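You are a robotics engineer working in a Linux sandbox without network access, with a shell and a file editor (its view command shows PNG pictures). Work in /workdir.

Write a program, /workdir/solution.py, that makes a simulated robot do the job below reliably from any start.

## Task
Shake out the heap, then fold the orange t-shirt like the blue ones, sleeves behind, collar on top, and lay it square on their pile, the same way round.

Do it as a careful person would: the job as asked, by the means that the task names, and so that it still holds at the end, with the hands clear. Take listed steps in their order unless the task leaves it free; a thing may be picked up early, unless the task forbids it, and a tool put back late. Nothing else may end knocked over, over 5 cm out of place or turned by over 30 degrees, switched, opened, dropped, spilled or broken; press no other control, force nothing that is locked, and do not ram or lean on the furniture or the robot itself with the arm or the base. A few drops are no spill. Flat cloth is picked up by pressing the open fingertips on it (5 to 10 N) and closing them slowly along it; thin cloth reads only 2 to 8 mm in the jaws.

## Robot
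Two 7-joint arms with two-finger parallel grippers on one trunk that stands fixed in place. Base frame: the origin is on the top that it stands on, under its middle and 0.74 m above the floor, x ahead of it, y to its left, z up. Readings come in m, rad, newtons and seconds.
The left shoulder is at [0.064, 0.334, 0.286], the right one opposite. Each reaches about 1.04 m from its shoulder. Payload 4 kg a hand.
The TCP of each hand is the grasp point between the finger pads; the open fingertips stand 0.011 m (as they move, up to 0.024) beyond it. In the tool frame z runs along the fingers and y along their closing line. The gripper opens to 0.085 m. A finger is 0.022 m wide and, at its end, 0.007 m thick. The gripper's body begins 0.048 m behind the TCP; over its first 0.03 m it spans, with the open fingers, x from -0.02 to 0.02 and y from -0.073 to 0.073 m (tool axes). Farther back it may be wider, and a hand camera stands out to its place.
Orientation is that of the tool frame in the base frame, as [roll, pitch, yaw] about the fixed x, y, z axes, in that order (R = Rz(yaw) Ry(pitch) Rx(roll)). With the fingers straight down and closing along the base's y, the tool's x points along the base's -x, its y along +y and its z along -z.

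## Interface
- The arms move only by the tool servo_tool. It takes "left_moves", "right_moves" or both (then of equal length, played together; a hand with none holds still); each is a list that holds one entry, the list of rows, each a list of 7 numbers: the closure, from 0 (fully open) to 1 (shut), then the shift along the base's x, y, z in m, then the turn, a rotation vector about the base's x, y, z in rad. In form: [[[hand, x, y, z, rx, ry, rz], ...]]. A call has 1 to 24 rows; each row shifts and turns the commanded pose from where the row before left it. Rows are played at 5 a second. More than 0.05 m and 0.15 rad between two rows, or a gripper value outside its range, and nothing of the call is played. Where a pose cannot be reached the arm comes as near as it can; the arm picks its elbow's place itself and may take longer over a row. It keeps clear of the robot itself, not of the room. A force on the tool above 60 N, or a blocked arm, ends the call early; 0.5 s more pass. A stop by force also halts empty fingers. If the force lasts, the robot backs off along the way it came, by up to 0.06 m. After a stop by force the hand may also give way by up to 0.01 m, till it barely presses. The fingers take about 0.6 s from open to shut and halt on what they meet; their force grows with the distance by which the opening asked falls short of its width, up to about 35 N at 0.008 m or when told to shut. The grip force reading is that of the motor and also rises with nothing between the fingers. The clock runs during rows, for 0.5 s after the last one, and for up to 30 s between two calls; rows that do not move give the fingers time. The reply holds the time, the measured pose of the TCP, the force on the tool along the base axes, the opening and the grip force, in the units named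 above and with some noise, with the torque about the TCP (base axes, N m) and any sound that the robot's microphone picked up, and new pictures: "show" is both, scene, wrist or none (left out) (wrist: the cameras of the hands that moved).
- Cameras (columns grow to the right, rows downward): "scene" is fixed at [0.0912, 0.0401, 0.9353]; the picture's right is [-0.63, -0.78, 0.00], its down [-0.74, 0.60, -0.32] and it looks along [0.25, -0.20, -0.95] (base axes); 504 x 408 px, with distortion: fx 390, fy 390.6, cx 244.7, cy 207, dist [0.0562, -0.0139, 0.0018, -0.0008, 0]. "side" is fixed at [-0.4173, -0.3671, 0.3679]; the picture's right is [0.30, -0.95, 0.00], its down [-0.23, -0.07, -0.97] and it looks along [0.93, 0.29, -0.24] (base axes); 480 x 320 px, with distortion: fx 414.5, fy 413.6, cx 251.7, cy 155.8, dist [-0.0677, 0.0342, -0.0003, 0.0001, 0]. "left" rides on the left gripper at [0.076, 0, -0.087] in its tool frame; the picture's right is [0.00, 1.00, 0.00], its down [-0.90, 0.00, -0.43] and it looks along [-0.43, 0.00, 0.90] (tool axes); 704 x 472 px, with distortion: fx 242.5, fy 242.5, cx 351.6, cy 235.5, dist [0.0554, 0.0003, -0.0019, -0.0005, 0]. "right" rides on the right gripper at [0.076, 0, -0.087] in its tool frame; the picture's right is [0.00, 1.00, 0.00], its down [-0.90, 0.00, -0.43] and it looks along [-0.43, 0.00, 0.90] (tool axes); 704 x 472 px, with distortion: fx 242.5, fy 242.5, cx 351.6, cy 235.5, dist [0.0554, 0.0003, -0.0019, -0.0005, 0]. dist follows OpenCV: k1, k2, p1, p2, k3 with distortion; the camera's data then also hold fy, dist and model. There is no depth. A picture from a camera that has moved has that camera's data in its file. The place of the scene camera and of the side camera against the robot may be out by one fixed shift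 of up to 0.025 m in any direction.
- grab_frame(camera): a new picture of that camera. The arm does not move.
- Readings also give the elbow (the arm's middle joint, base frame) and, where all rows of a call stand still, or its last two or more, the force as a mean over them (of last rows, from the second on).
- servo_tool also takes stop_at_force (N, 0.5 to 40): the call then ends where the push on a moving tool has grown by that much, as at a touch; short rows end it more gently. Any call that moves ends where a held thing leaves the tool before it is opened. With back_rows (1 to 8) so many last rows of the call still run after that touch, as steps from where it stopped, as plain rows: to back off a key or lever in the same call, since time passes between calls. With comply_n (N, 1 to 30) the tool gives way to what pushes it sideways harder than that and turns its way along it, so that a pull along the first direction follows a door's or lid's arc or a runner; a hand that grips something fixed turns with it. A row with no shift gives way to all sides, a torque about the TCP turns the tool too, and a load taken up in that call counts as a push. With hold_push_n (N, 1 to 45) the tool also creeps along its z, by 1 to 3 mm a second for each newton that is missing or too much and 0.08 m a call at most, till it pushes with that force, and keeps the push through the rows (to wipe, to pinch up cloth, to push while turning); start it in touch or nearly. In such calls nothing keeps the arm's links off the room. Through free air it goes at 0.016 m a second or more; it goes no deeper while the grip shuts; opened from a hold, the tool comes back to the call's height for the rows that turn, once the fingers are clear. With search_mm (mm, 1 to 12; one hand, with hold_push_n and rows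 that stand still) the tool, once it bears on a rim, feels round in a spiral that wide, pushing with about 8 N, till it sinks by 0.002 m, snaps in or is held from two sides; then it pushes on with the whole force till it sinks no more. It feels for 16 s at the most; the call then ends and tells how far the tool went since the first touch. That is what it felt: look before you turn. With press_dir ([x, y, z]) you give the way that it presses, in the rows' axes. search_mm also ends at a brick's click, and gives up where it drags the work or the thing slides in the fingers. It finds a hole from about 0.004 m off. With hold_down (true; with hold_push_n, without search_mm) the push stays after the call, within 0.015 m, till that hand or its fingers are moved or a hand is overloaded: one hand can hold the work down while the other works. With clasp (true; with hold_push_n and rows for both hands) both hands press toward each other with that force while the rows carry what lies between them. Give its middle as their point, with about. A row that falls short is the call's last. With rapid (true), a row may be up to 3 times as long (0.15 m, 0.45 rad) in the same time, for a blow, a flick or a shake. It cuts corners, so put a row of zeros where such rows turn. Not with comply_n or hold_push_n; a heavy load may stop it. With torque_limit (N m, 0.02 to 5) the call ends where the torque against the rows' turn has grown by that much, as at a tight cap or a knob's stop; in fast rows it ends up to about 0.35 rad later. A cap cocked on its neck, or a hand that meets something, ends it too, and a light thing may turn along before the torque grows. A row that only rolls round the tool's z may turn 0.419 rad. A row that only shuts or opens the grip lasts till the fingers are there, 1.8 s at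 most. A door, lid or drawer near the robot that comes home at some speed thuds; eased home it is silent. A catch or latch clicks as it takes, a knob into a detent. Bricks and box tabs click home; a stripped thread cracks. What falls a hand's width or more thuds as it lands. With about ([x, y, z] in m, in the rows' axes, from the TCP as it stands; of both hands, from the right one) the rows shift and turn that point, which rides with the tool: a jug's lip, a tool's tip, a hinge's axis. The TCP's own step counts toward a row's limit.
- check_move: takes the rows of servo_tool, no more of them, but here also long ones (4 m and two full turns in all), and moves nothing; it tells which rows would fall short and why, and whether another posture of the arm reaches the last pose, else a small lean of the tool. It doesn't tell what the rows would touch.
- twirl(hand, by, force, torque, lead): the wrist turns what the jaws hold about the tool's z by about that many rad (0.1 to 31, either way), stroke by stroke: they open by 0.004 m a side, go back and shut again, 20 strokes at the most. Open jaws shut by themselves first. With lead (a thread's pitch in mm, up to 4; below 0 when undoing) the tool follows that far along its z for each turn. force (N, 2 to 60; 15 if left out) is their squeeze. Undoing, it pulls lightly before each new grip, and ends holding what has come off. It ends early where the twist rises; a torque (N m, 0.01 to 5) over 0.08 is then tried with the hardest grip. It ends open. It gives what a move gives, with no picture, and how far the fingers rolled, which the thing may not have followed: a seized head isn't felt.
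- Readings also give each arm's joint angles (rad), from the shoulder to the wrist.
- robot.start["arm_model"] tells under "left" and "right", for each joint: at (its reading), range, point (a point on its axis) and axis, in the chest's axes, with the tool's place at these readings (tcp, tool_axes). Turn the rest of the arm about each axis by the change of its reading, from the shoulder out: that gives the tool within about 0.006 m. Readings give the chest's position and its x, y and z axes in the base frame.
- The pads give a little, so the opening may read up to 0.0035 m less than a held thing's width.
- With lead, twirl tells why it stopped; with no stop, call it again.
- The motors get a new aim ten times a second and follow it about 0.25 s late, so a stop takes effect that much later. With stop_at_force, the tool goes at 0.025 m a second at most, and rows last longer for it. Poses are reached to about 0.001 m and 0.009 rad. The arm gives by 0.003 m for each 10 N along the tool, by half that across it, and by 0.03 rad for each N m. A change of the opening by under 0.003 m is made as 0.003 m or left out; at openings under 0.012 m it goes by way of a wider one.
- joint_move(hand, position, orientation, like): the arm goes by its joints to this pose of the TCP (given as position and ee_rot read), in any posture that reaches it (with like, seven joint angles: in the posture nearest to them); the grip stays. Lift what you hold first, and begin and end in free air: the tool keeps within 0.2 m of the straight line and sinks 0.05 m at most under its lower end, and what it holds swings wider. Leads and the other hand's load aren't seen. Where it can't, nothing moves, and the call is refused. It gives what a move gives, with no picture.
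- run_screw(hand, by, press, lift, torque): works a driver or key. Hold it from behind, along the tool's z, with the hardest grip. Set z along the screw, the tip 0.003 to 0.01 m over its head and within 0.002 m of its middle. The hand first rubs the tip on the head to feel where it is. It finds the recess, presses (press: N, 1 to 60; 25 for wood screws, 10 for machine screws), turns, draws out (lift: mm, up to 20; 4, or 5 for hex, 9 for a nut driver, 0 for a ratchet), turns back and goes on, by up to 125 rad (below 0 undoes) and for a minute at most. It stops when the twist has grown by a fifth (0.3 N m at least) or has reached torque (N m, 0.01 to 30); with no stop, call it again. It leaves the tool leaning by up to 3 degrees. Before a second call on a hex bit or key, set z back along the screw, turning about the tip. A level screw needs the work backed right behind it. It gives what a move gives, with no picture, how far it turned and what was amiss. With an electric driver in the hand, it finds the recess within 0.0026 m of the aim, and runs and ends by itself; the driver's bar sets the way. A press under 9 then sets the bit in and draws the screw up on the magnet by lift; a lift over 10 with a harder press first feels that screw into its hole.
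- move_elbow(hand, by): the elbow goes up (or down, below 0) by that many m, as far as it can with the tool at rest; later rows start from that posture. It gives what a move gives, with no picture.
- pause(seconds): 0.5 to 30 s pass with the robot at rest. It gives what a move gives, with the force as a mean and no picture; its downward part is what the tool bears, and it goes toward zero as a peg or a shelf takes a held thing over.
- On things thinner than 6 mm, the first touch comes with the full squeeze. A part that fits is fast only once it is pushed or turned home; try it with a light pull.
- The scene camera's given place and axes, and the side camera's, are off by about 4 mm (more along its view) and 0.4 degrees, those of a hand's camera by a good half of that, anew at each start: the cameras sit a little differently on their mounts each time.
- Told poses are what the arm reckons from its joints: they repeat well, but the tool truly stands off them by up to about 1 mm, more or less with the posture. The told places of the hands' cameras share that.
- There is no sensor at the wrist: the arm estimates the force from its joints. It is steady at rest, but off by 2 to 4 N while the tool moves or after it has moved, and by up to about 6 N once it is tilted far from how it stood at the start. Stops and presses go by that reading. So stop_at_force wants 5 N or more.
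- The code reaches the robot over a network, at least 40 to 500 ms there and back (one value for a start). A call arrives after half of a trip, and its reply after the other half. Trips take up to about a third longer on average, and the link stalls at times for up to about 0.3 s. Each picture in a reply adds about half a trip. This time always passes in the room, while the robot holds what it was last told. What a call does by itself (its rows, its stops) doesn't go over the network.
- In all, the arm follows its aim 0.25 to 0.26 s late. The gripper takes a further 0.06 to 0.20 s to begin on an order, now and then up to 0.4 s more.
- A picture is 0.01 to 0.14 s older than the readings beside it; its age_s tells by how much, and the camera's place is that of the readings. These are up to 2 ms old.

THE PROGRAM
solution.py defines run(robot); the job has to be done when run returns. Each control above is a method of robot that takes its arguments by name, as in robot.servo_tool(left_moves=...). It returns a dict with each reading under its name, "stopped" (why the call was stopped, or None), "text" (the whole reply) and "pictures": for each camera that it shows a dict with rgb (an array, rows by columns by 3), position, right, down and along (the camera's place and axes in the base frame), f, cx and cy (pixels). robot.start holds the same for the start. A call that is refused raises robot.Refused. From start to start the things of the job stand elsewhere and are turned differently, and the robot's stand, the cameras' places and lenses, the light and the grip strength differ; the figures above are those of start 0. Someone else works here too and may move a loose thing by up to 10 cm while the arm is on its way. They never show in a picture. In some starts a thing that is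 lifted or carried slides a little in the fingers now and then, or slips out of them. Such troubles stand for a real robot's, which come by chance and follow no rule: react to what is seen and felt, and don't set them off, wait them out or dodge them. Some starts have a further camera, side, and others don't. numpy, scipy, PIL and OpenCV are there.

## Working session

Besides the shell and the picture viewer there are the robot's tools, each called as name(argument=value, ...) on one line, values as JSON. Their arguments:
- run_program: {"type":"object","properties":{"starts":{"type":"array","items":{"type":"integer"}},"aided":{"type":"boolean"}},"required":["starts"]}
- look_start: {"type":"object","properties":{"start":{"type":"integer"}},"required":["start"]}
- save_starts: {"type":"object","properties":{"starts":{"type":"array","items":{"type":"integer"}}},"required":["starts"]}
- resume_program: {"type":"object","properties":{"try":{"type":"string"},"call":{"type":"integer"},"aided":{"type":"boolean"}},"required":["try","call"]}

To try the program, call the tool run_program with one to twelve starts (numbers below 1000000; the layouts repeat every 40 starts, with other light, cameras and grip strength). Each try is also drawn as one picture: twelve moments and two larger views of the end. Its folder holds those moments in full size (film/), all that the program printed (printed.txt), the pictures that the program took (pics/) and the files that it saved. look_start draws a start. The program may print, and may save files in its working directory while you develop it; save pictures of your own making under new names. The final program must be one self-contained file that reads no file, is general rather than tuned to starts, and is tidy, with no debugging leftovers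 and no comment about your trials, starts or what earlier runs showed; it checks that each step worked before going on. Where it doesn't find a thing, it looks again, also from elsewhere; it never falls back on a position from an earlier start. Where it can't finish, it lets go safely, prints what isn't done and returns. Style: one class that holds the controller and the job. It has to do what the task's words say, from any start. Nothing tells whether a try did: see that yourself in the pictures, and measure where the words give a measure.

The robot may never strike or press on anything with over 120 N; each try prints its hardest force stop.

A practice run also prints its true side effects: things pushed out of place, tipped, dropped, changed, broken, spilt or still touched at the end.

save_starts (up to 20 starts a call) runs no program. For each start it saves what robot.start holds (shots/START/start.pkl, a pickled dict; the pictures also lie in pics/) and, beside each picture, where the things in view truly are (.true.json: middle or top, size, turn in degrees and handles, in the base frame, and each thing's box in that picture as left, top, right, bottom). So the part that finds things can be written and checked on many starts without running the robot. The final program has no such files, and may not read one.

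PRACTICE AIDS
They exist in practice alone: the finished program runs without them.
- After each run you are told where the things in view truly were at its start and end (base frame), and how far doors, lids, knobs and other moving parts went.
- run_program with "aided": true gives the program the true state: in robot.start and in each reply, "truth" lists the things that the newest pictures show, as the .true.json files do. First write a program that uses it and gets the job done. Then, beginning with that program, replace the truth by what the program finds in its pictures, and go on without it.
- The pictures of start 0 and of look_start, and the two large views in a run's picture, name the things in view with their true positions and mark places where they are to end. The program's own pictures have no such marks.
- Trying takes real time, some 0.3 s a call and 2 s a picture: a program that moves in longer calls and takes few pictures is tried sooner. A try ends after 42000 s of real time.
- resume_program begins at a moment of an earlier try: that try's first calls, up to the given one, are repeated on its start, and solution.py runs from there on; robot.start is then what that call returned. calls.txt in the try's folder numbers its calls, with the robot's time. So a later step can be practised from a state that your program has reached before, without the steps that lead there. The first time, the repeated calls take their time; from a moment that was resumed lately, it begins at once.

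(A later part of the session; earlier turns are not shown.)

```bash
cd /workdir; cat dev/p/5_hand.py dev/p/6_job.py
```

```text
    # Handling the cloth

    def approach(self, goals):
        """Bring hands over their goals, squaring the arms while the hands are still apart."""
        poses = {hand: self.parked(hand) for hand in HANDS}
        for hand, goal in goals.items():
            aside = (0, 0.05 * SIDE[hand] * (len(goals) - 1))
            poses[hand] = moved(goal, goal[XY] + aside, 0.19)
        self.travel(poses, fixed_end=False)
        for hand in goals:
            self.square_arm(hand)
        self.move({hand: [moved(goal, z=goal[Z] + 0.1)] for hand, goal in goals.items()})

    def touch_down(self, goals):
        """Lower open hands to their goals, or till they bear on something."""
        goals = dict(goals)
        while goals and self.play({hand: [goal] for hand, goal in goals.items()},
                                  step=0.02, stop_at_force=12):
            del goals[max(goals, key=lambda hand: self.reading[hand + "_force"][2])]

    def pinch(self, cloth, plan):
        """Press the open fingertips on the cloth and close them along it."""
        if plan.spots is None:
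            raise Setback("the shirt lies out of reach")
        spots, grasps = dict(plan.spots), dict(plan.grasps)
        for attempt in range(3):
            starts = {}
            for hand, spot in spots.items():
                grasp = grasps[hand]
                rise = (fingertip(spot.gap) + 0.002 - 0.0255) * np.cos(norm(grasp[LEAN]))
                starts[hand] = moved(grasp, grasp[XY] + self.sweep(spot, grasp), grasp[Z] + rise,
                                     gap=spot.gap)
            if attempt == 0:
                self.approach(starts)
                if not all(self.still_there(cloth, hand, spots[hand].point) for hand in spots):
                    if area(self.look(cloth.outline).mask ^ cloth.mask) > 0.25 * area(cloth.mask):
                        raise Setback("the shirt has been moved")
                    self.approach(starts)
                self.last = None
            self.move({hand: [moved(start, z=start[Z] + 0.045)] for hand, start in starts.items()})
            self.touch_down(starts)
            self.move({hand: self.closing(starts[hand], grasps[hand], self.at[hand][Z])
                       for hand in spots})
            spots = {hand: spot._replace(gap=spot.gap + 0.012)
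                     for hand, spot in spots.items() if not self.holds(hand)}
            if not spots:
                return
            self.move({hand: [moved(self.at[hand], z=self.at[hand][Z] + rise, gap=spot.gap)
                              for rise in (0.01, 0.02, 0.045)] for hand, spot in spots.items()})
            for hand, spot in spots.items():
                grasps[hand] = moved(grasps[hand], grasps[hand][XY] - 0.01 * towards(spot.out))
        raise Setback("the fingers found no cloth")

    @staticmethod
    def closing(start, grasp, z):
        """The way of a pinch. The hand rises as the closing fingers grow longer.

        It sways a little, because rows that only work the grip last much longer.
        """
        shares = np.array([0.2, 0.4, 0.6, 0.8, 1, 1, 1])
        way = start + shares[:, None] * (grasp - start)
        way[:5, XY] += 0.0008 * np.outer((-1, 1, -1, 1, -1), towards(grasp[YAW]))
        return moved(way, z=z + np.sqrt(shares) * (grasp[Z] - start[Z]))

    def release(self, aways, gap=0.036):
        """Open hands a little and draw them off the cloth, each by its own way."""
        steps = ((0, 0.0015, 1 / 3), (0, 0.003, 2 / 3), (0, 0.0045, 1), (0.3, 0.01, 1),
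                 (0.6, 0.017, 1), (1, 0.06, 1), (1, 0.1, 1))
        self.play({hand: [moved(self.at[hand], self.at[hand][XY] + share * away,
                                self.at[hand][Z] + rise, gap=opening * gap)
                          for share, rise, opening in steps] for hand, away in aways.items()})

    def follow(self, ways, step=0.047):
        """Take what the hands hold along their ways, and over the pile where they cross it."""
        ways = subdivided(self.at, self.route(ways)[1], step, 0.14)
        for way in ways.values():
            floor = np.interp(self.pile_distance(way[:, XY]), (0.03, 0.065), (PILE_HEIGHT + 0.032, 0))
            way[:, Z] = np.maximum(way[:, Z], floor)
        self.move(ways)

    def stretch(self, limit):
        """Part the hands till the cloth between them is just taut. Returns their distance."""
        while True:
            line = self.at["left"][XY] - self.at["right"][XY]
            forces = np.subtract(self.reading["right_force"], self.reading["left_force"])
            slack = 3.5 - forces[XY] @ unit(line) / 2
            widen = min(0.012 if slack > 0 else slack / 600, limit - norm(line))
            if abs(widen) > 0.003:
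                self.move({hand: [moved(here, here[XY] + SIDE[hand] * unit(line) * widen / 2)]
                           for hand, here in self.at.items()})
            if widen < 0.012:
                return norm(self.at["left"][XY] - self.at["right"][XY])

    def shake(self, hands):
        z = self.at[hands[0]][Z]
        top = np.clip(0.5, z, z + 0.05)
        self.move({hand: [moved(self.at[hand], z=height)
                          for height in (top, top - 0.11, top, top - 0.11, z)] for hand in hands},
                  step=0.13)

    @staticmethod
    def drag_path(drop):
        return [(drop + 0.02, drop + 0.08, 0), (drop - 0.08, drop - 0.03, 0),
                (drop / 2 - 0.02, drop / 2 + 0.015, 0.1), (0.04, 0.06, 0.3), (0, 0.032, 0.3)]

    def plan_lay(self, hold, spots):
        def ways(spots, grasps, lay):
            down = self.hang_poses(spots, grasps, lay, hold.span, hold.splay,
                                   self.drag_path(hold.drop))
            up = self.carry(grasps, {hand: way[0] for hand, way in down.items()})
            return {hand: np.vstack([up[hand][1::2], down[hand][1:]]) for hand in spots}

        def choices(hands):
            return [(cost + 6 * sum(laid.lay is lay for laid in self.lays), lay)
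                    for cost, lay in self.lay_places(hold, hands)]

        return self.plan(spots, choices, ways)

    def lay(self, cloth, hold, plan):
        """Pick the shirt up, shake it out and drag it down. Returns it as it then lies."""
        self.lays.append(Laid(hold, plan.choice))
        self.pinch(cloth, plan)
        hands, lay, path = list(plan.spots), plan.choice, self.drag_path(hold.drop)
        span = min(norm(self.at[hands[0]][XY] - self.at[hands[-1]][XY]), hold.span)
        hung = self.hang_poses(plan.spots, plan.grasps, lay, span, hold.splay, path)
        self.follow(self.carry(self.at, {hand: way[0] for hand, way in hung.items()}))
        self.raise_elbows()
        if hold != BY_THE_SHOULDERS:
            if len(hands) == 2:
                span = self.stretch(hold.span)
            self.shake(hands)
        down = self.hang_poses(plan.spots, plan.grasps, lay, span, hold.splay, path[1:])
        inward = {hand: 0.005 * unit(lay.end - way[-1, XY]) for hand, way in down.items()}
        for hand in hands:
            down[hand][-1, XY] += inward[hand]
        self.follow(down)
        self.release({hand: 0.012 * lay.drag + inward[hand] for hand in hands})
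        self.last = self.lays[-1]
        return self.look(place(lay.end, lay.drag, [
            (x, y) for x in (-hold.span / 2, hold.span / 2) for y in (0.02, -hold.drop)]))

    def let_go(self, lay_out=True):
        """Bring down whatever the hands still hold, and open them."""
        hands = [hand for hand in HANDS if self.holds(hand)]
        empty = [hand for hand in HANDS if hand not in hands]
        if empty:
            self.play({hand: [moved(self.at[hand], z=self.at[hand][Z] + rise, gap=0.05)
                              for rise in (0.01, 0.02, 0.05)] for hand in empty})
        if hands:
            if lay_out and len(hands) == 1 and self.at[hands[0]][Z] > 0.09:
                self.attempt(self.drag_down, hands[0])
            places = np.array([self.at[hand][XY] for hand in hands])
            z = 0.04 + PILE_HEIGHT * (self.pile_distance(places).min() < 0.04)
            self.play(self.route({hand: [moved(self.at[hand], z=z, lean=(0, 0))]
                                  for hand in hands})[1])
            self.release(dict.fromkeys(hands, np.zeros(2)), gap=0.06)

    def drag_down(self, hand):
        """Lay the shirt that hangs from one hand out on free table."""
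        self.travel({OTHER[hand]: self.parked(OTHER[hand])})
        lay = self.lay_places(BY_ONE_TIP, (hand,))[0][1]
        way = self.hang_poses({hand: None}, self.at, lay, 0, None,
                              self.drag_path(BY_ONE_TIP.drop))[hand]
        self.follow({hand: np.vstack([self.carry(self.at, {hand: way[0]})[hand], way[1:]])})
        self.centre = lay.end - 0.2 * lay.drag

    # Spreading the shirt

    @staticmethod
    def tip(cloth, point, inset=0.018, gap=0.05):
        near = cloth.points[norm(cloth.points - point, axis=1) < 0.06]
        out = unit(point - near.mean(0))
        return Spot(point - inset * out, heading(out), False, gap)

    def tips(self, cloth, origin):
        """The points of the shirt that stick out, those farthest from an origin first."""
        points = cloth.outline[cv2.convexHull(cloth.outline.astype(np.float32),
                                              returnPoints=False)[:, 0]]
        found = []
        for point in points[np.argsort(-norm(points - origin, axis=1))]:
            if all(norm(point - other) > 0.05 for other in found):
                found.append(point)
        return found

    @staticmethod
    def flap(cloth, held):
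        """What sticks out most from the side of a shirt that hung from a point, if anything."""
        body = despeckled(cloth.mask, 0.034)
        depth = norm(cloth.points - held, axis=1)
        lengths = (CELL * ndimage.distance_transform_edt(~body)[cloth.mask]
                   * (depth > 0.13) * (depth < depth.max() - 0.07))
        return cloth.points[lengths.argmax()] if body.any() and lengths.max() > 0.006 else None

    def hem_spots(self, cloth, corners):
        along = unit(corners[1] - corners[0])
        out = left_of(along) * np.sign(left_of(along) @ (corners[0] - cloth.points.mean(0)))
        spots = []
        for corner, inward in zip(corners, (along, -along)):
            points = local(corner + 0.024 * inward, out, cloth.points)
            edge = points[(abs(points[:, 0]) < 0.008) & (abs(points[:, 1]) < 0.06), 1]
            depth = 0.026 - (edge.max() if len(edge) else 0)
            spots.append(Spot(corner + 0.024 * inward - depth * out, heading(out), True, 0.036))
        return spots

    def lays_since(self, holds):
        """The holds used since the last of some kinds."""
        return list(itertools.takewhile(lambda hold: hold not in holds,
                                        (laid.hold for laid in reversed(self.lays))))

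    def offers(self, cloth):
        """The ways to take the shirt next, each with a cost for the work that then remains.

        What hangs lowest from any point is a corner or a cuff, and what hangs lowest from
        that lies diagonally opposite. Held by these ends, the shirt opens but for one fold.
        Only the collar and the hem lead to each other; a sleeve between them is the way out.
        """
        hold, lay = self.last or (None, None)
        held = cloth.points.mean(0) if lay is None else lay.end + 0.3 * bool(hold.span) * lay.drag
        tips = self.tips(cloth, held)[:5]
        for tip in tips:
            shorter = norm(tips[0] - held) - norm(tip - held)
            yield 200 + 300 * shorter, BY_ONE_TIP, [self.tip(cloth, tip, 0.016)]
        if lay is None:
            return
        if hold == BY_ONE_TIP and cdist(cloth.outline, cloth.outline).max() < 0.43:
            flap = self.flap(cloth, held)
            if flap is not None:
                yield 180, BY_A_FLAP, [self.tip(cloth, flap, 0.016)]

        first = self.tips(cloth, tips[0])[0]
        ends = first, self.tips(cloth, first)[0]
        used = self.lays_since(ROPES)
        shape = self.recognise(cloth, lay.drag) if hold.span else None
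        if shape is None or shape.match > 0.87:
            tries = len(self.lays_since([BY_THE_ENDS]))
            if norm(ends[0] - ends[1]) > 0.475 - 0.008 * max(tries - 3, 0) * (shape is None):
                yield (100 + 40 * used.count(BY_THE_ENDS), BY_THE_ENDS,
                       [self.tip(cloth, end) for end in ends])
        if shape is None:
            return

        face_up = shape.face_up
        if face_up is None:
            face_up = hold == BY_THE_SLEEVES and lay.side < 0
        order = slice(None, None, -1 if face_up else 1)
        if shape.cuffs and shape.match > 0.85:
            yield (45 + 40 * used.count(BY_THE_SLEEVES), BY_THE_SLEEVES,
                   [self.tip(cloth, cuff, 0.022, 0.06) for cuff in shape.cuffs[order]])
        if shape.corners:
            just_held = (hold in (BY_THE_HEM, TO_CHANGE_HANDS)
                         and norm(np.mean(shape.corners, 0) - lay.end) < 0.05)
            if shape.match > (0.84 if just_held else 0.87):
                clean = hold != BY_THE_ENDS or (shape.match > 0.93 and area(cloth.mask) > 0.098)
                cost = 22 * used.count(BY_THE_HEM) + 70 * (not clean)
                spots = self.hem_spots(cloth, shape.corners[order])
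                yield cost, BY_THE_HEM, spots
                yield cost + 30 + 30 * used.count(TO_CHANGE_HANDS), TO_CHANGE_HANDS, spots

    def choose_lay(self, cloth):
        """The cheapest offer and its plan. Setbacks blur the costs, so as not to recur."""
        offers = [(cost + self.random.uniform(0, 10 * self.setbacks), hold, spots)
                  for cost, hold, spots in self.offers(cloth)]
        least, best = np.inf, None
        for cost, hold, spots in sorted(offers, key=lambda offer: offer[0]):
            if cost + 5 < least:
                plan = self.plan_lay(hold, spots)
                if plan.spots and cost + plan.cost < least:
                    least, best = cost + plan.cost, (hold, plan)
        if best is None:
            raise Setback("the shirt lies out of reach")
        return best

    def spread(self):
        """Shake the shirt out and lay it down till it is flat and face down, with room to fold."""
        cloth = self.look()
        while self.reading["t"] < TIME_LIMIT:
            hold, plan = self.choose_lay(cloth)
            cloth = self.lay(cloth, hold, plan)
            if hold == BY_THE_HEM:
                flat = self.fit_flat(cloth, -plan.choice.drag)
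                if self.is_flat(cloth, flat) and self.can_fold(cloth, flat):
                    return cloth, flat
        raise Setback("the shirt does not lie flat")

    def is_flat(self, cloth, flat):
        """Whether the shirt lies face down with both sleeves out, judged less strictly in time."""
        leniency = min(self.lays_since(ROPES).count(BY_THE_HEM) - 1, 3)
        x = local(flat.hem, flat.ahead, cloth.points)[:, 0]
        return (area(cloth.star) < 0.0003 and flat.share > 0.92 - 0.03 * leniency
                and min(x.max(), -x.min()) > 0.175 - 0.005 * leniency)

    def can_fold(self, cloth, flat):
        plans = [self.plan_side(cloth, flat, side) for side in (1, -1)]
        plans.append(self.plan_stack(flat, 0.072, LENGTH - 0.048, LENGTH))
        return all(plan and plan.spots for plan in plans)

    # Folding

    @staticmethod
    def edge_spot(origin, ahead, point, out, gap=0.036):
        """A spot at an edge, given in axes of its own."""
        return Spot(place(origin, ahead, point), heading(place(0, ahead, out)), True, gap)

    @staticmethod
    def swing(spots, grasps, targets):
        """Ways that take pinched spots through upright arcs to their targets."""
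        shares = np.linspace(0, 1, 9)[1:]
        ways = {}
        for (hand, spot), target in zip(spots.items(), targets):
            grasp, line = grasps[hand], target - spot.point
            ways[hand] = moved(
                np.tile(grasp, (8, 1)),
                grasp[XY] + np.outer(1 - np.cos(np.pi * shares), target - grasp[XY]) / 2,
                grasp[Z] + (0.04 - grasp[Z]) * shares + 0.35 * norm(line) * np.sin(np.pi * shares),
                lean=np.outer(1 - shares, grasp[LEAN]) + 0.3 * np.outer(shares, unit(line)))
        return ways

    def plan_side(self, cloth, flat, side):
        """How to fold in what lies beyond the fold line on one side; None if nothing does."""
        x, y = (local(flat.hem, flat.ahead, cloth.points) * (side, 1)).T
        beyond = x > FOLD_LINE + 0.022
        rows = []
        if np.sum(beyond & (y < 0.2)) > 10:
            rows.append(max(y[beyond].min(), -0.005) + 0.022)
        if np.sum(beyond & (y >= 0.2)) > 10:
            rows.append(y[np.argmax((x + 0.4 * y) * beyond * (y >= 0.2))] - 0.024)
        if not rows:
            return None
        points = np.array([(x[abs(y - row) < 0.008].max() - 0.026, row) for row in rows])
        points[:, 0] = np.maximum(points[:, 0], FOLD_LINE + 0.005)
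        if len(rows) == 2 and rows[1] - rows[0] < 0.13:
            points = points[1:]
        spots = [self.edge_spot(flat.hem, flat.ahead, point * (side, 1), (side, 0))
                 for point in points]
        targets = place(flat.hem, flat.ahead,
                        np.c_[2 * FOLD_LINE - points[:, 0], points[:, 1]] * (side, 1))
        return self.plan(spots, lambda hands: [(0, targets)], self.swing)

    def fold_sides(self, cloth, flat):
        """Fold both sides in, with their sleeves. Returns the strip that is left, and its axes."""
        middle = place(flat.hem, flat.ahead, list(itertools.product(
            (-0.06, 0, 0.06), np.linspace(0.025, 0.355, 8))))
        for side in (1, -1) * 3:
            if lookup(cloth.mask, middle).mean() < 0.85:
                raise Setback("the shirt no longer lies flat")
            plan = self.plan_side(cloth, flat, side)
            if plan is None:
                continue
            self.pinch(cloth, plan)
            try:
                self.follow(self.swing(plan.spots, self.at, plan.choice))
                self.release(dict.fromkeys(plan.spots, 0.012 * side * left_of(flat.ahead)), 0.03)
            except Setback:
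                self.let_go(lay_out=False)
            cloth = self.look(place(flat.hem, flat.ahead, [(0, 0), (0, LENGTH)]))
        strip = self.fit_strip(cloth, flat)
        if strip.share < 0.9 or area(cloth.star) > 0.001:
            raise Setback("the sides are not folded in evenly")
        return cloth, strip

    # Stacking

    def stack_path(self, row, neck):
        """The path of the shoulders, pinched at a row of the strip, as it is laid on the pile.

        The hem lands where it leaves just enough cloth to reach the far edge and, from
        there, the near one.
        """
        edge = self.pile.size[1] / 2
        landing, end = neck - 3 * edge - 0.02, edge - (neck - row) + 0.012
        path = [(landing, row + 0.075, 0), (landing, row + 0.045, 0), (-edge - 0.022, row - 0.135, 0),
                (-edge + 0.045, row - 0.17, 0), (end - 0.075, 0.143, -0.1), (end - 0.03, 0.083, -0.2),
                (end, 0.04, -0.3)]
        return np.array(path) + (0, PILE_HEIGHT, 0)

    def stack_ways(self, spots, grasps, choice):
        """Ways that peel the strip off the table, carry it to the pile and lay it down."""
        path, peel = choice
        span = norm(grasps["left"][XY] - grasps["right"][XY]) + 0.004
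        down = self.hang_poses(spots, grasps, Lay(self.pile.centre, -self.pile.collar, 1),
                               span, None, path)
        shares, rises = np.array([(0, 0.06), (0.6, 0.55), (1, 1)]).T
        up = {hand: moved(np.tile(grasp, (3, 1)), grasp[XY] + np.outer(shares, peel),
                          grasp[Z] + rises * (path[0, 1] - grasp[Z]))
              for hand, grasp in grasps.items()}
        over = self.carry({hand: up[hand][-1] for hand in HANDS},
                          {hand: down[hand][0] for hand in HANDS})
        return {hand: np.vstack([up[hand], over[hand][2:-1], down[hand]]) for hand in HANDS}

    def plan_stack(self, strip, column, row, neck):
        spots = [self.edge_spot(strip.hem, strip.ahead, (x, row), (0, 1), 0.054)
                 for x in (-column, column)]
        path = self.stack_path(row, neck)
        choices = [(cost, (path, -peel * strip.ahead)) for cost, peel in ((0, 0.26), (3, 0.18), (7, 0.1))]
        return self.plan(spots, lambda hands: choices, self.stack_ways)

    def stack(self, cloth, strip):
        """Hang the strip from its shoulders and fold it in half as it is laid on the pile."""
        x, y = local(strip.hem, strip.ahead, cloth.points).T
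        column = np.clip(abs(np.percentile(x[y > y.max() - 0.09], (1, 99))).mean() - 0.022,
                         0.066, 0.078)
        row = np.mean([y[abs(x - at) < 0.008].max() for at in (-column, column)]) - 0.038
        self.find_pile(self.pile.centre)
        plan = self.plan_stack(strip, column, row, y.max())
        self.pinch(cloth, plan)
        ways, count = self.stack_ways(plan.spots, self.at, plan.choice), len(plan.choice[0]) - 1
        self.follow({hand: way[:-count] for hand, way in ways.items()}, step=0.04)
        self.raise_elbows()
        self.reading = self.robot.pause(seconds=1.0)
        self.follow({hand: way[-count:] for hand, way in ways.items()}, step=0.033)
        self.leave_stack()

    def leave_stack(self):
        """Open the fingers and stroke the pinched creases out towards the collar."""
        steps = ((0, 0.001, 0.011), (0.001, 0.002, 0.022), (0.002, 0.002, 0.022),
                 (0.015, 0.002, 0.022), (0.03, 0.002, 0.022), (0.045, 0.004, 0.022),
                 (0.055, 0.02, 0.03), (0.06, 0.06, 0.04), (0.06, 0.1, 0.04))
        self.play({hand: [moved(here, here[XY] + way * self.pile.collar, here[Z] + rise, gap=gap)
                          for way, rise, gap in steps] for hand, here in self.at.items()})

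    def look_at_pile(self):
        corners = np.array([(-0.5, -0.5), (0.5, 0.5)]) * self.pile.size
        return self.look(place(self.pile.centre, self.pile.collar, corners), PILE_HEIGHT + 0.012)

    def is_neat(self, cloth):
        """Whether the shirt covers the pile, print up, with nothing sticking out."""
        points = local(self.pile.centre, self.pile.collar, cloth.points)
        low, high = np.percentile(points, (1, 99), axis=0)
        misses = np.r_[low + self.pile.size / 2, high - self.pile.size / 2]
        beside = self.blue_mask(cloth.view) & ~grown(cloth.mask, 0.03)
        return (abs(misses).max() < 0.02 and abs(high - low - self.pile.size).max() < 0.022
                and (np.maximum(low - points, points - high) < 0.013).all()
                and area(cloth.star) > 0.001 and area(beside) < 0.0005)

    def take_back(self, cloth):
        """Lay the shirt from the pile back on the table by its shoulders."""
        pile = self.pile
        x, y = local(pile.centre, pile.collar, cloth.points).T
        row = min(y[abs(abs(x) - 0.068) < 0.008].max() - 0.055, 0.052)
        plan = self.plan_lay(BY_THE_SHOULDERS, [
            self.edge_spot(pile.centre, pile.collar, (column, row), (0, 1), 0.042)
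            for column in (0.068, -0.068)])
        cloth = self.lay(cloth, BY_THE_SHOULDERS, plan)
        lay, self.last = plan.choice, None
        hem = local(lay.end, lay.drag, cloth.points)[:, 1].min()
        return cloth, Flat(lay.end + hem * lay.drag, lay.drag, 1)

    def do_job(self):
        if self.pile is None:
            self.survey()
        cloth, flat = self.spread()
        for tries_left in (2, 1, 0):
            self.stack(*self.fold_sides(cloth, flat))
            cloth = self.look_at_pile()
            if self.is_neat(cloth):
                return
            if not tries_left or self.reading["t"] > TIME_LIMIT:
                raise Setback("the shirt does not lie square on the pile")
            cloth, flat = self.take_back(cloth)

    def attempt(self, step, *arguments):
        """Take a step. Returns what went wrong, if anything."""
        try:
            step(*arguments)
        except (Setback, self.robot.Refused, ValueError) as setback:
            return setback
        return None

    def work(self):
        """Do the job, starting over after a setback for as long as there is time."""
        while setback := self.attempt(self.do_job):
            self.attempt(self.let_go)
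            self.setbacks += 1
            if self.reading["t"] > TIME_LIMIT or self.setbacks > 20:
                print(f"The shirt is not neatly folded on the pile: {setback}.")
                break
        self.attempt(self.play, {hand: [moved(here, z=max(here[Z], 0.25))]
                                 for hand, here in self.at.items()})


def run(robot):
    ShirtFolder(robot).work()
```

```bash
cd /workdir; cat dev/p/3_vision.py; cat dev/dbg.py
```

```text
    # Seeing

    def view(self, camera, height=None):
        """Take a picture, redraw it from above and sort its colours."""
        picture = self.robot.grab_frame(camera=camera)["pictures"][camera]
        eye = np.array(picture["position"], float)
        level = self.ground(GRID) + 0.005 if height is None else np.full(GRID.shape[:2], height)
        rays = np.dstack([GRID, level]) - eye
        x, y, depth = (rays @ np.array(picture[axis]) for axis in ("right", "down", "along"))
        x, y = x / np.maximum(depth, 0.01), y / np.maximum(depth, 0.01)
        k1, k2, p1, p2, k3 = picture.get("dist", np.zeros(5))
        r2 = np.minimum(x * x + y * y, 4)
        scale = 1 + r2 * (k1 + r2 * (k2 + r2 * k3))
        column = (x * scale + 2 * p1 * x * y + p2 * (r2 + 2 * x * x)) * picture["f"] + picture["cx"]
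        row = ((y * scale + 2 * p2 * x * y + p1 * (r2 + 2 * y * y))
               * picture.get("fy", picture["f"]) + picture["cy"])
        rows, columns = picture["rgb"].shape[:2]
        seen = (r2 < 4) & (column > 2) & (column < columns - 3) & (row > 2) & (row < rows - 3)
        seen &= ~self.hidden(camera, eye, rays[::4, ::4])
        if height is None:
            for z in (PILE_HEIGHT / 2, PILE_HEIGHT):
                passes = eye[XY] + rays[..., XY] * (z - eye[Z]) / rays[..., 2:]
                seen &= (level > z) | (self.pile_distance(passes) > -0.003)
        rgb = cv2.remap(picture["rgb"], column.astype(np.float32), row.astype(np.float32),
                        cv2.INTER_LINEAR)

        shade = np.log(cv2.GaussianBlur(rgb, (3, 3), 0) + 8.0)
        colour = np.dstack([shade[..., 0] - shade[..., 1], shade[..., 2] - shade[..., 1],
                            shade[..., 1]])
        green = seen & (colour[..., 0] < -0.06) & (colour[..., 1] < 0.02) & (shade[..., 1] > 4)
        if green.sum() < 500:
            green = np.ones_like(seen)
        tint = self.tint.setdefault(camera, np.median(colour[green][:, :2], 0))
        red, blue, light = np.moveaxis(colour - [*tint, np.median(colour[green][:, 2])], -1, 0)
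        warmth = red - blue
        seen &= ~grown(despeckled((light < -0.6) & (abs(warmth) < 0.3), 0.004), 0.004)
        return View(rgb, warmth, seen, table=seen & (abs(red) < 0.11) & (abs(blue) < 0.11),
                    orange=seen & (warmth > 0.42), blue=seen & (warmth < -0.2),
                    white=seen & (abs(warmth) <= 0.42) & (red > 0.08) & (light > 0.2))

    def hidden(self, camera, eye, rays):
        """The cells that the robot hides from a camera."""
        balls = [STAND]
        for hand in HANDS:
            arm = np.c_[self.limbs(hand, self.at[hand]), ARM_RADII]
            balls.append(arm[len(HAND_BALLS):] if hand == camera else arm)
        balls = np.concatenate(balls)
        offsets = balls[:, :3] - eye
        along = unit(rays) @ offsets.T
        blocked = (along > 0) & ((offsets ** 2).sum(1) - along ** 2 < balls[:, 3] ** 2)
        return np.kron(blocked.any(-1), np.ones((4, 4), bool))

    def hold_camera_over(self, centre, points=None, height=0.55):
        """Bring a hand's camera over a place and park the other hand. Returns the hand."""
        choices = []
        for hand, turn, tilt, drop in itertools.product(
                HANDS, np.arange(-1.5, 1.6, 0.5), (0, 0.2), (0, 0.05, 0.1, 0.15)):
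            yaw = heading(centre - SHOULDER[hand][XY]) + turn
            ahead = towards(yaw)
            goal = pose(centre + ahead * ((height - drop) * np.tan(0.13 - tilt) - 0.076 + 0.087 * tilt),
                        height - drop - 0.087 - 0.076 * tilt, yaw, -ahead * tilt)
            depth = 0 if points is None else np.ptp(points @ ahead)
            cost = (self.strain(hand, goal[None])[0] + 12 * drop + 3 * tilt + 8 * depth
                    + 0.3 * abs(turn) + self.tangle_with_parked(hand, goal))
            choices.append((cost, hand, goal))
        _, hand, goal = min(choices, key=lambda choice: choice[0])
        self.travel({hand: goal, OTHER[hand]: self.parked(OTHER[hand])})
        for each in HANDS:
            self.square_arm(each)
        self.play({hand: [self.at[hand]]})
        return hand

    def tangle_with_parked(self, hand, goal):
        poses = {hand: goal, OTHER[hand]: self.parked(OTHER[hand])}
        return self.crowding(poses["left"][None], poses["right"][None])[0, 0]

    def survey(self):
        """Find the table top, the heap and the pile."""
        for hand in HANDS:
            self.square_arm(hand)
        for reach, spread in ((0.38, 0.28), (0.3, 0.2), (0.42, 0.4)):
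            self.travel({hand: pose((reach, spread * SIDE[hand]), 0.44) for hand in HANDS})
            self.play({"left": [self.at["left"]]})
            views = [self.view(hand, 0.0) for hand in HANDS]
            self.travel({hand: self.parked(hand) for hand in HANDS})
            views.append(self.view("scene", 0.0))
            parts = [largest(despeckled(view.table, 0.012)) for view in views]
            top = hull(np.any(parts, 0) | (norm(GRID, axis=-1) < 0.06))
            heap, pile = (max((largest(despeckled(getattr(view, colour) & top, 0.006))
                               for view in views), key=area) for colour in ("orange", "blue"))
            if area(heap) > 0.003 and area(pile) > 0.003:
                self.edge_distance = CELL * (ndimage.distance_transform_edt(top)
                                             - ndimage.distance_transform_edt(~top))
                self.ease = {hand: self.ease_map(hand) for hand in HANDS}
                self.centre = GRID[heap].mean(0)
                if self.find_pile(GRID[pile].mean(0)):
                    return
        raise Setback("the heap or the pile is not to be seen")

    def find_pile(self, near):
        """Measure the pile from straight above, unless a part of it is covered.

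        Its print lies at the end of the fold, opposite the collar.
        """
        for _ in range(3):
            view = self.view(self.hold_camera_over(near, height=0.48), PILE_HEIGHT - 0.006)
            blue = self.blue_mask(view)
            if area(blue) < 0.003:
                continue
            centre, sides, angle = cv2.minAreaRect(GRID[blue].astype(np.float32))
            centre, offset = np.array(centre), norm(centre - near)
            near = centre
            star = largest(despeckled(view.white & hull(blue), 0.004))
            if offset < 0.04:
                if not (star.any() and 0.175 < min(sides) < 0.21 < max(sides) < 0.26):
                    return False
                collar = towards(np.radians(angle + 90 * (sides[1] > sides[0])))
                collar *= np.sign(collar @ (centre - GRID[star].mean(0)))
                self.pile = Pile(centre, collar, np.sort(sides))
                self.places.clear()
                return True
        return False

    def pile_distance(self, points):
        """How far points lie outside the pile; negative on it."""
        if self.pile is None:
            return np.ones(points.shape[:-1])
        beyond = abs(local(self.pile.centre, self.pile.collar, points)) - self.pile.size / 2
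        return norm(np.maximum(beyond, 0), axis=-1) + np.minimum(beyond.max(-1), 0)

    def ground(self, points):
        return PILE_HEIGHT * (self.pile_distance(points) < 0)

    def shirt_mask(self, view):
        """The shirt, and its print if that shows."""
        orange = despeckled(view.orange & (self.edge_distance > -0.004), 0.002)
        labels, count = ndimage.label(despeckled(view.white & hull(largest(orange)), 0.002))
        star = np.zeros_like(orange)
        for label in range(1, count + 1):
            patch = labels == label
            rim = grown(patch, 0.008) & ~grown(patch, 0.002)
            if rim.any() and orange[rim].mean() > 0.4 and view.blue[rim].mean() < 0.08:
                star |= patch
        mask = largest(orange | (grown(star, 0.004) & hull(largest(orange))))
        return ndimage.binary_fill_holes(mask), star

    def look(self, expected=None, height=None):
        """Find the shirt, from more than one place if a part of it is out of sight."""
        centre = self.centre if expected is None else expected.mean(0)
        merged = None
        for attempt in range(5):
            view = self.view(self.hold_camera_over(centre, expected), height)
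            if not attempt and self.pile_has_moved(view):
                self.find_pile(GRID[self.blue_mask(view)].mean(0))
                view = self.view(self.hold_camera_over(centre, expected), height)
            if merged is not None:
                fill = view.seen & ~merged.seen
                view = View(np.where(fill[..., None], view.rgb, merged.rgb),
                            *(np.where(fill, new, old) for new, old in zip(view[1:], merged[1:])))
            mask, star = self.shirt_mask(view)
            if area(mask) < 0.004:
                merged, expected = None, None
                centre = np.array([0.28, 0.2 * (attempt % 3 - 1)])
                continue
            unseen = grown(mask, 0.006) & ~view.seen & (UPRIGHT_DISTANCE > 0.09)
            self.centre = GRID[mask].mean(0)
            if merged is not None or (area(unseen) < 2e-4 and norm(self.centre - centre) < 0.1):
                outline = GRID[mask & ~ndimage.binary_erosion(mask)]
                return Cloth(mask, GRID[mask], outline, star, view)
            if norm(self.centre - centre) < 0.1:
                merged, centre = view, (GRID[unseen].mean(0) + self.centre) / 2
            else:
                centre = self.centre
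        raise Setback("the shirt is not to be seen")

    def blue_mask(self, view):
        return largest(despeckled(view.blue & (self.edge_distance > 0), 0.004))

    def pile_has_moved(self, view):
        distance = self.pile_distance(GRID)
        return area(self.blue_mask(view)) > 0.003 and (
            area(self.blue_mask(view) & (distance > 0.045)) > 0.001
            or area(despeckled(view.table & (distance < -0.025), 0.004)) > 0.001)

    def still_there(self, cloth, hand, point):
        """Whether a hovering hand sees the shirt where it lay before."""
        view = self.view(hand)
        inside = ~grown(~cloth.mask, 0.02) & (norm(GRID - point, axis=-1) < 0.2)
        return area(despeckled(inside & (view.table | view.blue), 0.004)) < 0.0005

    # Recognising how the shirt lies

    @staticmethod
    def thumbnail(mask, spot, ahead):
        """A coarse picture of a mask around a cell, with a direction upward."""
        axes = 4 * np.array([-left_of(ahead), ahead])[:, ::-1].T
        warp = np.c_[axes, np.array(spot)[::-1] - axes @ [39.5, 39.5]]
        flags = cv2.INTER_LINEAR | cv2.WARP_INVERSE_MAP
        soft = cv2.blur(mask.astype(np.float32), (5, 5))
        return cv2.warpAffine(soft, warp, (80, 80), flags=flags).ravel()

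    def folded_shapes(self):
        """The outlines of the shirt folded once, along any line, and where that line is."""
        pictures, layouts = [], []
        for normal in towards(np.radians(np.arange(0, 360, 5))):
            extent = (OUTLINE @ normal).max()
            for flap in np.arange(0, extent - normal @ (0, LENGTH / 2), 0.015):
                origin = normal * (extent - flap)
                outline = local(origin, normal, OUTLINE) / CELL
                picture = np.zeros((280, 480), np.uint8)
                for mirror in (1, -1):
                    cells = outline * (-1, mirror) + (240, 280)
                    cv2.fillPoly(picture, [np.int32(cells * 16)], 1, shift=4)
                moments = cv2.moments(picture)
                row, column = np.array([moments["m01"], moments["m10"]]) / moments["m00"]
                pictures.append(self.thumbnail(picture, (row, column), np.array([1.0, 0.0])))
                layouts.append((origin, normal, np.array([240 - column, row - 280]) * CELL))
        return np.array(pictures), layouts

    def recognise(self, cloth, drag):
        """Match the shirt, just laid down along a direction, to one folded once.

        Its corners and its cuffs, left before right as seen from above, are None where one
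        is covered, and so is the face that is up where the flap may cover the print.
        """
        pictures, layouts = self.shapes
        centre = cloth.points.mean(0)
        aheads = towards(heading(drag) + np.radians(np.arange(-20, 21, 2.5)))
        seen = np.array([self.thumbnail(cloth.mask, (centre - GRID[0, 0]) / CELL, ahead)
                         for ahead in aheads])
        common = pictures @ seen.T
        match = common / ((pictures ** 2).sum(1)[:, None] + (seen ** 2).sum(1) - common)
        starred = area(cloth.star) > 0.0003
        if starred:
            stars = np.array([self.folded(layout, STAR) for layout in layouts])
            found = local(centre, aheads, GRID[cloth.star].mean(0))
            match -= np.maximum(cdist(stars, found) - 0.045, 0)
        index, turn = np.unravel_index(match.argmax(), match.shape)
        origin, normal, _ = layout = layouts[index]

        def at(point):
            return place(centre, aheads[turn], self.folded(layout, point))

        def covered(point):
            twin = point - 2 * ((point - origin) @ normal) * normal
            return cv2.pointPolygonTest(OUTLINE.astype(np.float32), tuple(twin), True)

        def landmarks(points, least, most):
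            found = []
            for point in points:
                inside = point + 0.06 * unit(np.array([0, 0.23]) - point)
                tip = self.tip_near(cloth, at(point), unit(at(point) - at(inside)),
                                    np.interp(match.max(), (0.9, 0.96), (0.38, 0.47)))
                if tip is None or covered(point) > 0.028:
                    return None
                found.append(tip)
            return found if least < norm(found[0] - found[1]) < most else None

        face_up = None if covered(STAR) > 0 else False
        if starred or self.print_peeps_out(cloth):
            face_up = bool((STAR - origin) @ normal < 0.02)
        return Shape(match[index, turn], face_up,
                     landmarks(CORNERS, 0.27, 0.345), landmarks(CUFFS, 0.15, 0.5))

    def print_peeps_out(self, cloth):
        inside = ~grown(~cloth.mask, 0.008) & (self.edge_distance > 0.02) & ~cloth.view.table
        warmth = cloth.view.warmth[inside & cloth.view.seen]
        return np.sum(warmth < 0.55 * np.median(warmth)) >= 6

    @staticmethod
    def folded(layout, points):
        """Where points of the flat shirt come to lie, from the middle of the folded one."""
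        origin, normal, middle = layout
        points = local(origin, normal, points)
        points[..., 1] = -abs(points[..., 1])
        return points - middle

    @staticmethod
    def tip_near(cloth, point, outward, bluntness):
        """The point of the outline that sticks out farthest near a place, if it is a tip."""
        near = cloth.outline[norm(cloth.outline - point, axis=1) < 0.055]
        if not len(near):
            return None
        tip = near[np.argmax(near @ outward)]
        sharp = area(norm(cloth.points - tip, axis=1) < 0.03) < bluntness * np.pi * 0.03 ** 2
        return tip if sharp else None

    def fit_flat(self, cloth, collar):
        """Bend the outline of the flat shirt onto the one seen.

        Returns the middle of the hem, the direction to the collar and the share of
        the outline, sleeves aside, that is where it should be.
        """
        samples = np.concatenate([
            np.linspace(a, b, int(norm(b - a) / 0.006), endpoint=False)
            for a, b in zip(OUTLINE, np.roll(OUTLINE, -1, 0))])
        x, y = abs(samples[:, 0]), samples[:, 1]
        samples = samples[(y < 0.22) | (x < 0.115)]

        def basis(points):
            x, y = points[:, 0], points[:, 1] - LENGTH / 2
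            return np.c_[np.ones_like(x), x, y, 5 * x * y, 5 * y * y]

        start = place(cloth.points.mean(0), collar, samples - (0, 0.21))
        rigid = np.linalg.lstsq(basis(samples), start, rcond=None)[0]
        terms, stiffness = rigid, np.diag([0, 0.02, 0.02, 0.05, 0.05])
        for reach in np.geomspace(0.04, 0.008, 40):
            guess = basis(samples) @ terms
            distances = cdist(guess, cloth.outline)
            nearest, miss = cloth.outline[distances.argmin(1)], distances.min(1)
            visible = (lookup(self.edge_distance, guess) > 0.004) & lookup(cloth.view.seen, guess)
            weighted = basis(samples).T * visible / (1 + (miss / reach) ** 4)
            prior = terms * [[1], [1], [1], [0], [0]]
            terms = np.linalg.solve(weighted @ basis(samples) + stiffness,
                                    weighted @ nearest + stiffness @ prior)
        hem, waist, neck = basis(np.array([(0, 0), (0, 0.13), (0, LENGTH)])) @ terms
        ahead = unit(neck - waist)
        sizes = norm(terms[1:3], axis=1)
        share = np.mean(miss[visible] < 0.012) * (0.9 < sizes.min() and sizes.max() < 1.1)
        return Flat(neck + ahead * ((hem - neck) @ ahead), ahead, share)

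    @staticmethod
    def fit_strip(cloth, flat):
        """The axes of the shirt with its sides folded in, and the share of it that is even."""
        x, y = local(flat.hem, flat.ahead, cloth.points).T
        rows = np.linspace(y.min() + 0.04, y.max() - 0.07, 14)
        edges = np.array([np.percentile(x[abs(y - row) < 0.004], (0, 100)) for row in rows])
        slope, offset = np.polyfit(rows, edges.mean(1), 1)
        hem = np.percentile(y, 2) - 0.004
        even = abs(np.ptp(edges, axis=1) - 2 * FOLD_LINE - 0.006) < 0.028
        return Flat(place(flat.hem, flat.ahead, (offset + slope * hem, hem)),
                    unit(place(0, flat.ahead, (slope, 1))),
                    even.mean() * (abs(y.max() - hem - LENGTH) < 0.04))



import time, pickle, traceback
CAP = 8000
MOCK = False
class Stop(Exception): pass
class Spy:
    def __init__(s, robot, owner): s.robot, s.owner, s.start, s.Refused, s.n = robot, owner, robot.start, robot.Refused, 0
    def __getattr__(s, k):
        def call(**kw):
            s.n += 1
            o = s.owner
            try: r = getattr(s.robot, k)(**kw)
            except s.Refused as e: o.log("    REFUSED", k, str(e)[:200]); o.hist.append((k, kw, {})); raise
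            o.hist.append((k, kw, {a: b for a, b in r.items() if a != "pictures"}))
            for t in r.get("truth") or []:
                if "orange" in t["name"]: o.truth = t
            if r.get("stopped"): o.log("    stopped:", r["stopped"][:90], [r[h + "_force"] for h in HANDS])
            try:
                m = re.search(r"(left|right) hand out of reach(.*)", r.get("text", ""))
                if m and k == "servo_tool": o.log("    short row:", m[1], m[2][40:190], r[m[1] + "_joint angles"])
                if k in ("move_elbow", "joint_move"): h = kw["hand"]; o.log("   ", k, h, np.round(o.reading[h + "_joint angles"], 1), "->", np.round(r[h + "_joint angles"], 1), round(r["t"] - o.reading["t"], 1))
            except Exception: o.log("logger", traceback.format_exc())
            if k == "grab_frame": o.pic = r["pictures"][kw["camera"]]["rgb"]
            return r
        return call
def px(p): i = (np.asarray(p) - GRID[0, 0]) / CELL; return (int(699 - i[1]), int(499 - i[0]))
class Dbg(ShirtFolder):
    def __init__(s, robot):
        s.f = open("log.txt", "w"); s.t0 = time.time(); s.hist = []; s.n = 0; s.truth = None; s.tag = "heap"; s.im = None; s.raw = robot; s.stacks = 0
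        super().__init__(Spy(robot, s))
    def log(s, *a): print(*a, file=s.f, flush=True)
    def say(s, tag):
        L = s.reading
        s.log(f"[{L['t']:.0f}s {time.time()-s.t0:.0f} #{s.robot.n}] {tag}", *[f"{h[0]} {np.round(L[h+'_position'],3).tolist()} F{L[h+'_force']} w{L[h+'_grip_width']}" for h in HANDS])
    def save(s, bgr, tag):
        s.n += 1; s.file = f"m{s.n:02d}_{tag}.png"; cv2.imwrite(s.file, bgr)
    def snap(s, tag):
        if MOCK: s.raw.shot(tag); s.save(s.raw.film[-1], "s" + tag); return
        cam = "side" if "side" in s.robot.start["pictures"] else "scene"
        s.save(s.robot.grab_frame(camera=cam)["pictures"][cam]["rgb"][..., ::-1], "s" + tag)
    def play(s, ways, **kw):
        goal = {h: np.array(w[-1]) for h, w in ways.items()}
        r = super().play(ways, **kw)
        for h in goal:
            m = s.measured(h); e = norm(m[XYZ] - goal[h][XYZ]); a = (rotation(m) * rotation(goal[h]).inv()).magnitude()
            if not r and (e > .007 or a > .08): s.log("    SHORT", h, round(e, 3), round(a, 2), goal[h].round(2), s.reading[h + "_joint angles"])
        return r
    def route(s, ways, start=None, fixed_end=False):
        r = super().route(ways, start, fixed_end)
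        if start is None and not fixed_end and r[0] > 12: s.log("    route cost", round(r[0], 1))
        return r
    def look(s, expected=None, height=None):
        c = super().look(expected, height); s.say("looked " + s.tag)
        s.im = c.view.rgb[::-1, ::-1, ::-1].copy(); s.save(s.im, s.tag); s.top = s.file
        t = s.truth
        if t: s.log("   truth", {k: np.round(t[k], 3).tolist() for k in ("own_corners", "neck", "lies_open", "top_z") if k in t}, "area", round(area(c.mask), 3), "star", round(area(c.star), 4))
        pickle.dump(s.hist, open("hist.pkl", "wb"))
        if time.time() - s.t0 > CAP + {"side": 600, "end": 1500}.get(s.tag, 0): raise Stop
        return c
    def survey(s):
        super().survey(); s.say("surveyed"); s.log("   table", round(area(s.edge_distance > 0), 3))
        np.save("edge.npy", s.edge_distance.astype("f2"))
    def find_pile(s, near):
        r = super().find_pile(near)
        if s.pile: s.log("   pile", s.pile.centre.round(3), np.degrees(heading(s.pile.collar)).round(1), s.pile.size.round(3), r)
        return r
    def plan(s, spots, choices, ways):
        t = time.time(); p = super().plan(spots, choices, ways)
        s.log(f"   plan {p.cost:.1f} ({time.time()-t:.1f}s)", [q.point.round(3).tolist() for q in spots], p.spots and {h[0]: p.grasps[h][:6].round(2).tolist() for h in p.spots}, (p.choice.end.round(2).tolist(), int(np.degrees(heading(p.choice.drag))), int(p.choice.side)) if isinstance(p.choice, Lay) else "")
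        return p
    def pinch(s, cloth, plan):
        if plan.spots and s.im is not None:
            for h, q in plan.spots.items():
                g = plan.grasps[h]; m = g[XY] + s.sweep(q, g); j = left_of(towards(g[YAW])) * q.gap / 2
                cv2.line(s.im, px(m - j), px(m + j), (0, 0, 255) if h == "left" else (255, 0, 0), 1)
            cv2.imwrite(s.top, s.im)
        super().pinch(cloth, plan); s.say("pinched")
    def still_there(s, cloth, hand, point):
        r = super().still_there(cloth, hand, point)
        if not r: s.log("    ALARM"); s.save(s.view(hand).rgb[::-1, ::-1, ::-1], "moved")
        return r
    def stretch(s, limit):
        a = norm(s.at["left"][XY] - s.at["right"][XY]); r = super().stretch(limit); s.say(f"stretched {a:.3f} -> {r:.3f}"); return r
    def offers(s, cloth):
        o = list(super().offers(cloth)); s.log("   offers", [(NAME[h], round(c)) for c, h, _ in o], "diameter", round(cdist(cloth.outline, cloth.outline).max(), 3)); return o
    def lay(s, cloth, hold, plan):
        s.tag = NAME[hold]; s.log("  LAY", s.tag, round(plan.cost, 1), (plan.choice.end.round(2).tolist(), int(np.degrees(heading(plan.choice.drag))), int(plan.choice.side)))
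        return super().lay(cloth, hold, plan)
    def recognise(s, cloth, drag):
        r = super().recognise(cloth, drag); s.log("   shape", round(float(r.match), 2), r.face_up, "corners", r.corners is not None, "cuffs", r.cuffs is not None); return r
    def fit_flat(s, cloth, collar):
        r = super().fit_flat(cloth, collar); x = local(r.hem, r.ahead, cloth.points)[:, 0]
        s.log("   flat", r.hem.round(3), np.degrees(heading(r.ahead)).round(1), round(r.share, 2), round(x.min(), 3), round(x.max(), 3)); return r
    def fit_strip(s, cloth, flat):
        r = super().fit_strip(cloth, flat); q = local(r.hem, r.ahead, cloth.points)
        s.log("   strip", r.hem.round(3), np.degrees(heading(r.ahead)).round(1), round(r.share, 2), q.min(0).round(3), q.max(0).round(3), [round(np.ptp(q[abs(q[:, 1] - y) < .004, 0]), 3) for y in (.03, .12, .21, .3, .35) if y < q[:, 1].max()]); return r
    def can_fold(s, *a): r = super().can_fold(*a); s.log("   can fold", r); return r
    def fold_sides(s, *a): s.tag = "side"; return super().fold_sides(*a)
    def stack(s, *a): s.tag = "end"; s.stacks += 1; return super().stack(*a)
    def wrists(s, tag):
        for h in HANDS: s.save(s.robot.grab_frame(camera=h)["pictures"][h]["rgb"][..., ::-1], "w" + tag + h[0])
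    def follow(s, ways, step=0.047):
        if s.tag != "end" or step != .033: return super().follow(ways, step)
        s.log("   path", {h: local(s.pile.centre, s.pile.collar, w[:, XY]).round(3).tolist() for h, w in ways.items()})
        s.snap("hang"); s.wrists("hang"); s.say("hang"); s.hem()
        super().follow({h: w[:2] for h, w in ways.items()}, step); s.snap("mid"); s.wrists("mid"); s.say("mid"); s.hem()
        super().follow({h: w[2:] for h, w in ways.items()}, step); s.snap("down"); s.say("down"); s.hem()
    def hem(s):
        if s.truth: P = np.array(s.truth["own_corners"] + [s.truth["neck"]]); s.log("   on pile", np.c_[local(s.pile.centre, s.pile.collar, P[:, :2]), P[:, 2]].round(3).tolist(), s.truth["top_z"])
    def is_neat(s, cloth):
        r = super().is_neat(cloth); q = local(s.pile.centre, s.pile.collar, cloth.points); s.hem(); s.snap("end")
        s.log("STACK", "OK" if r else "BAD", np.percentile(q, (0, 1, 99, 100), axis=0).round(3).T.tolist())
        if time.time() - s.t0 > CAP - 900 or s.stacks >= 3: raise Stop
        return False
    def do_job(s):
        try: super().do_job()
        except Setback as e: s.say("SETBACK " + str(e)[:80]); s.tag = "again"; raise
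        except Stop: raise
        except Exception: s.log(traceback.format_exc()); s.tag = "again"; raise
NAME = {BY_ONE_TIP: "rope", BY_A_FLAP: "flap", BY_THE_ENDS: "diam", BY_THE_SLEEVES: "sleeves", BY_THE_HEM: "flat", TO_CHANGE_HANDS: "swap", BY_THE_SHOULDERS: "back"}
def run(robot):
    e = Dbg(robot)
    try: e.work()
    except Stop: pass
    except Exception: e.log(traceback.format_exc()); print("error")
    pickle.dump(e.hist, open("hist.pkl", "wb")); e.say("end")
```

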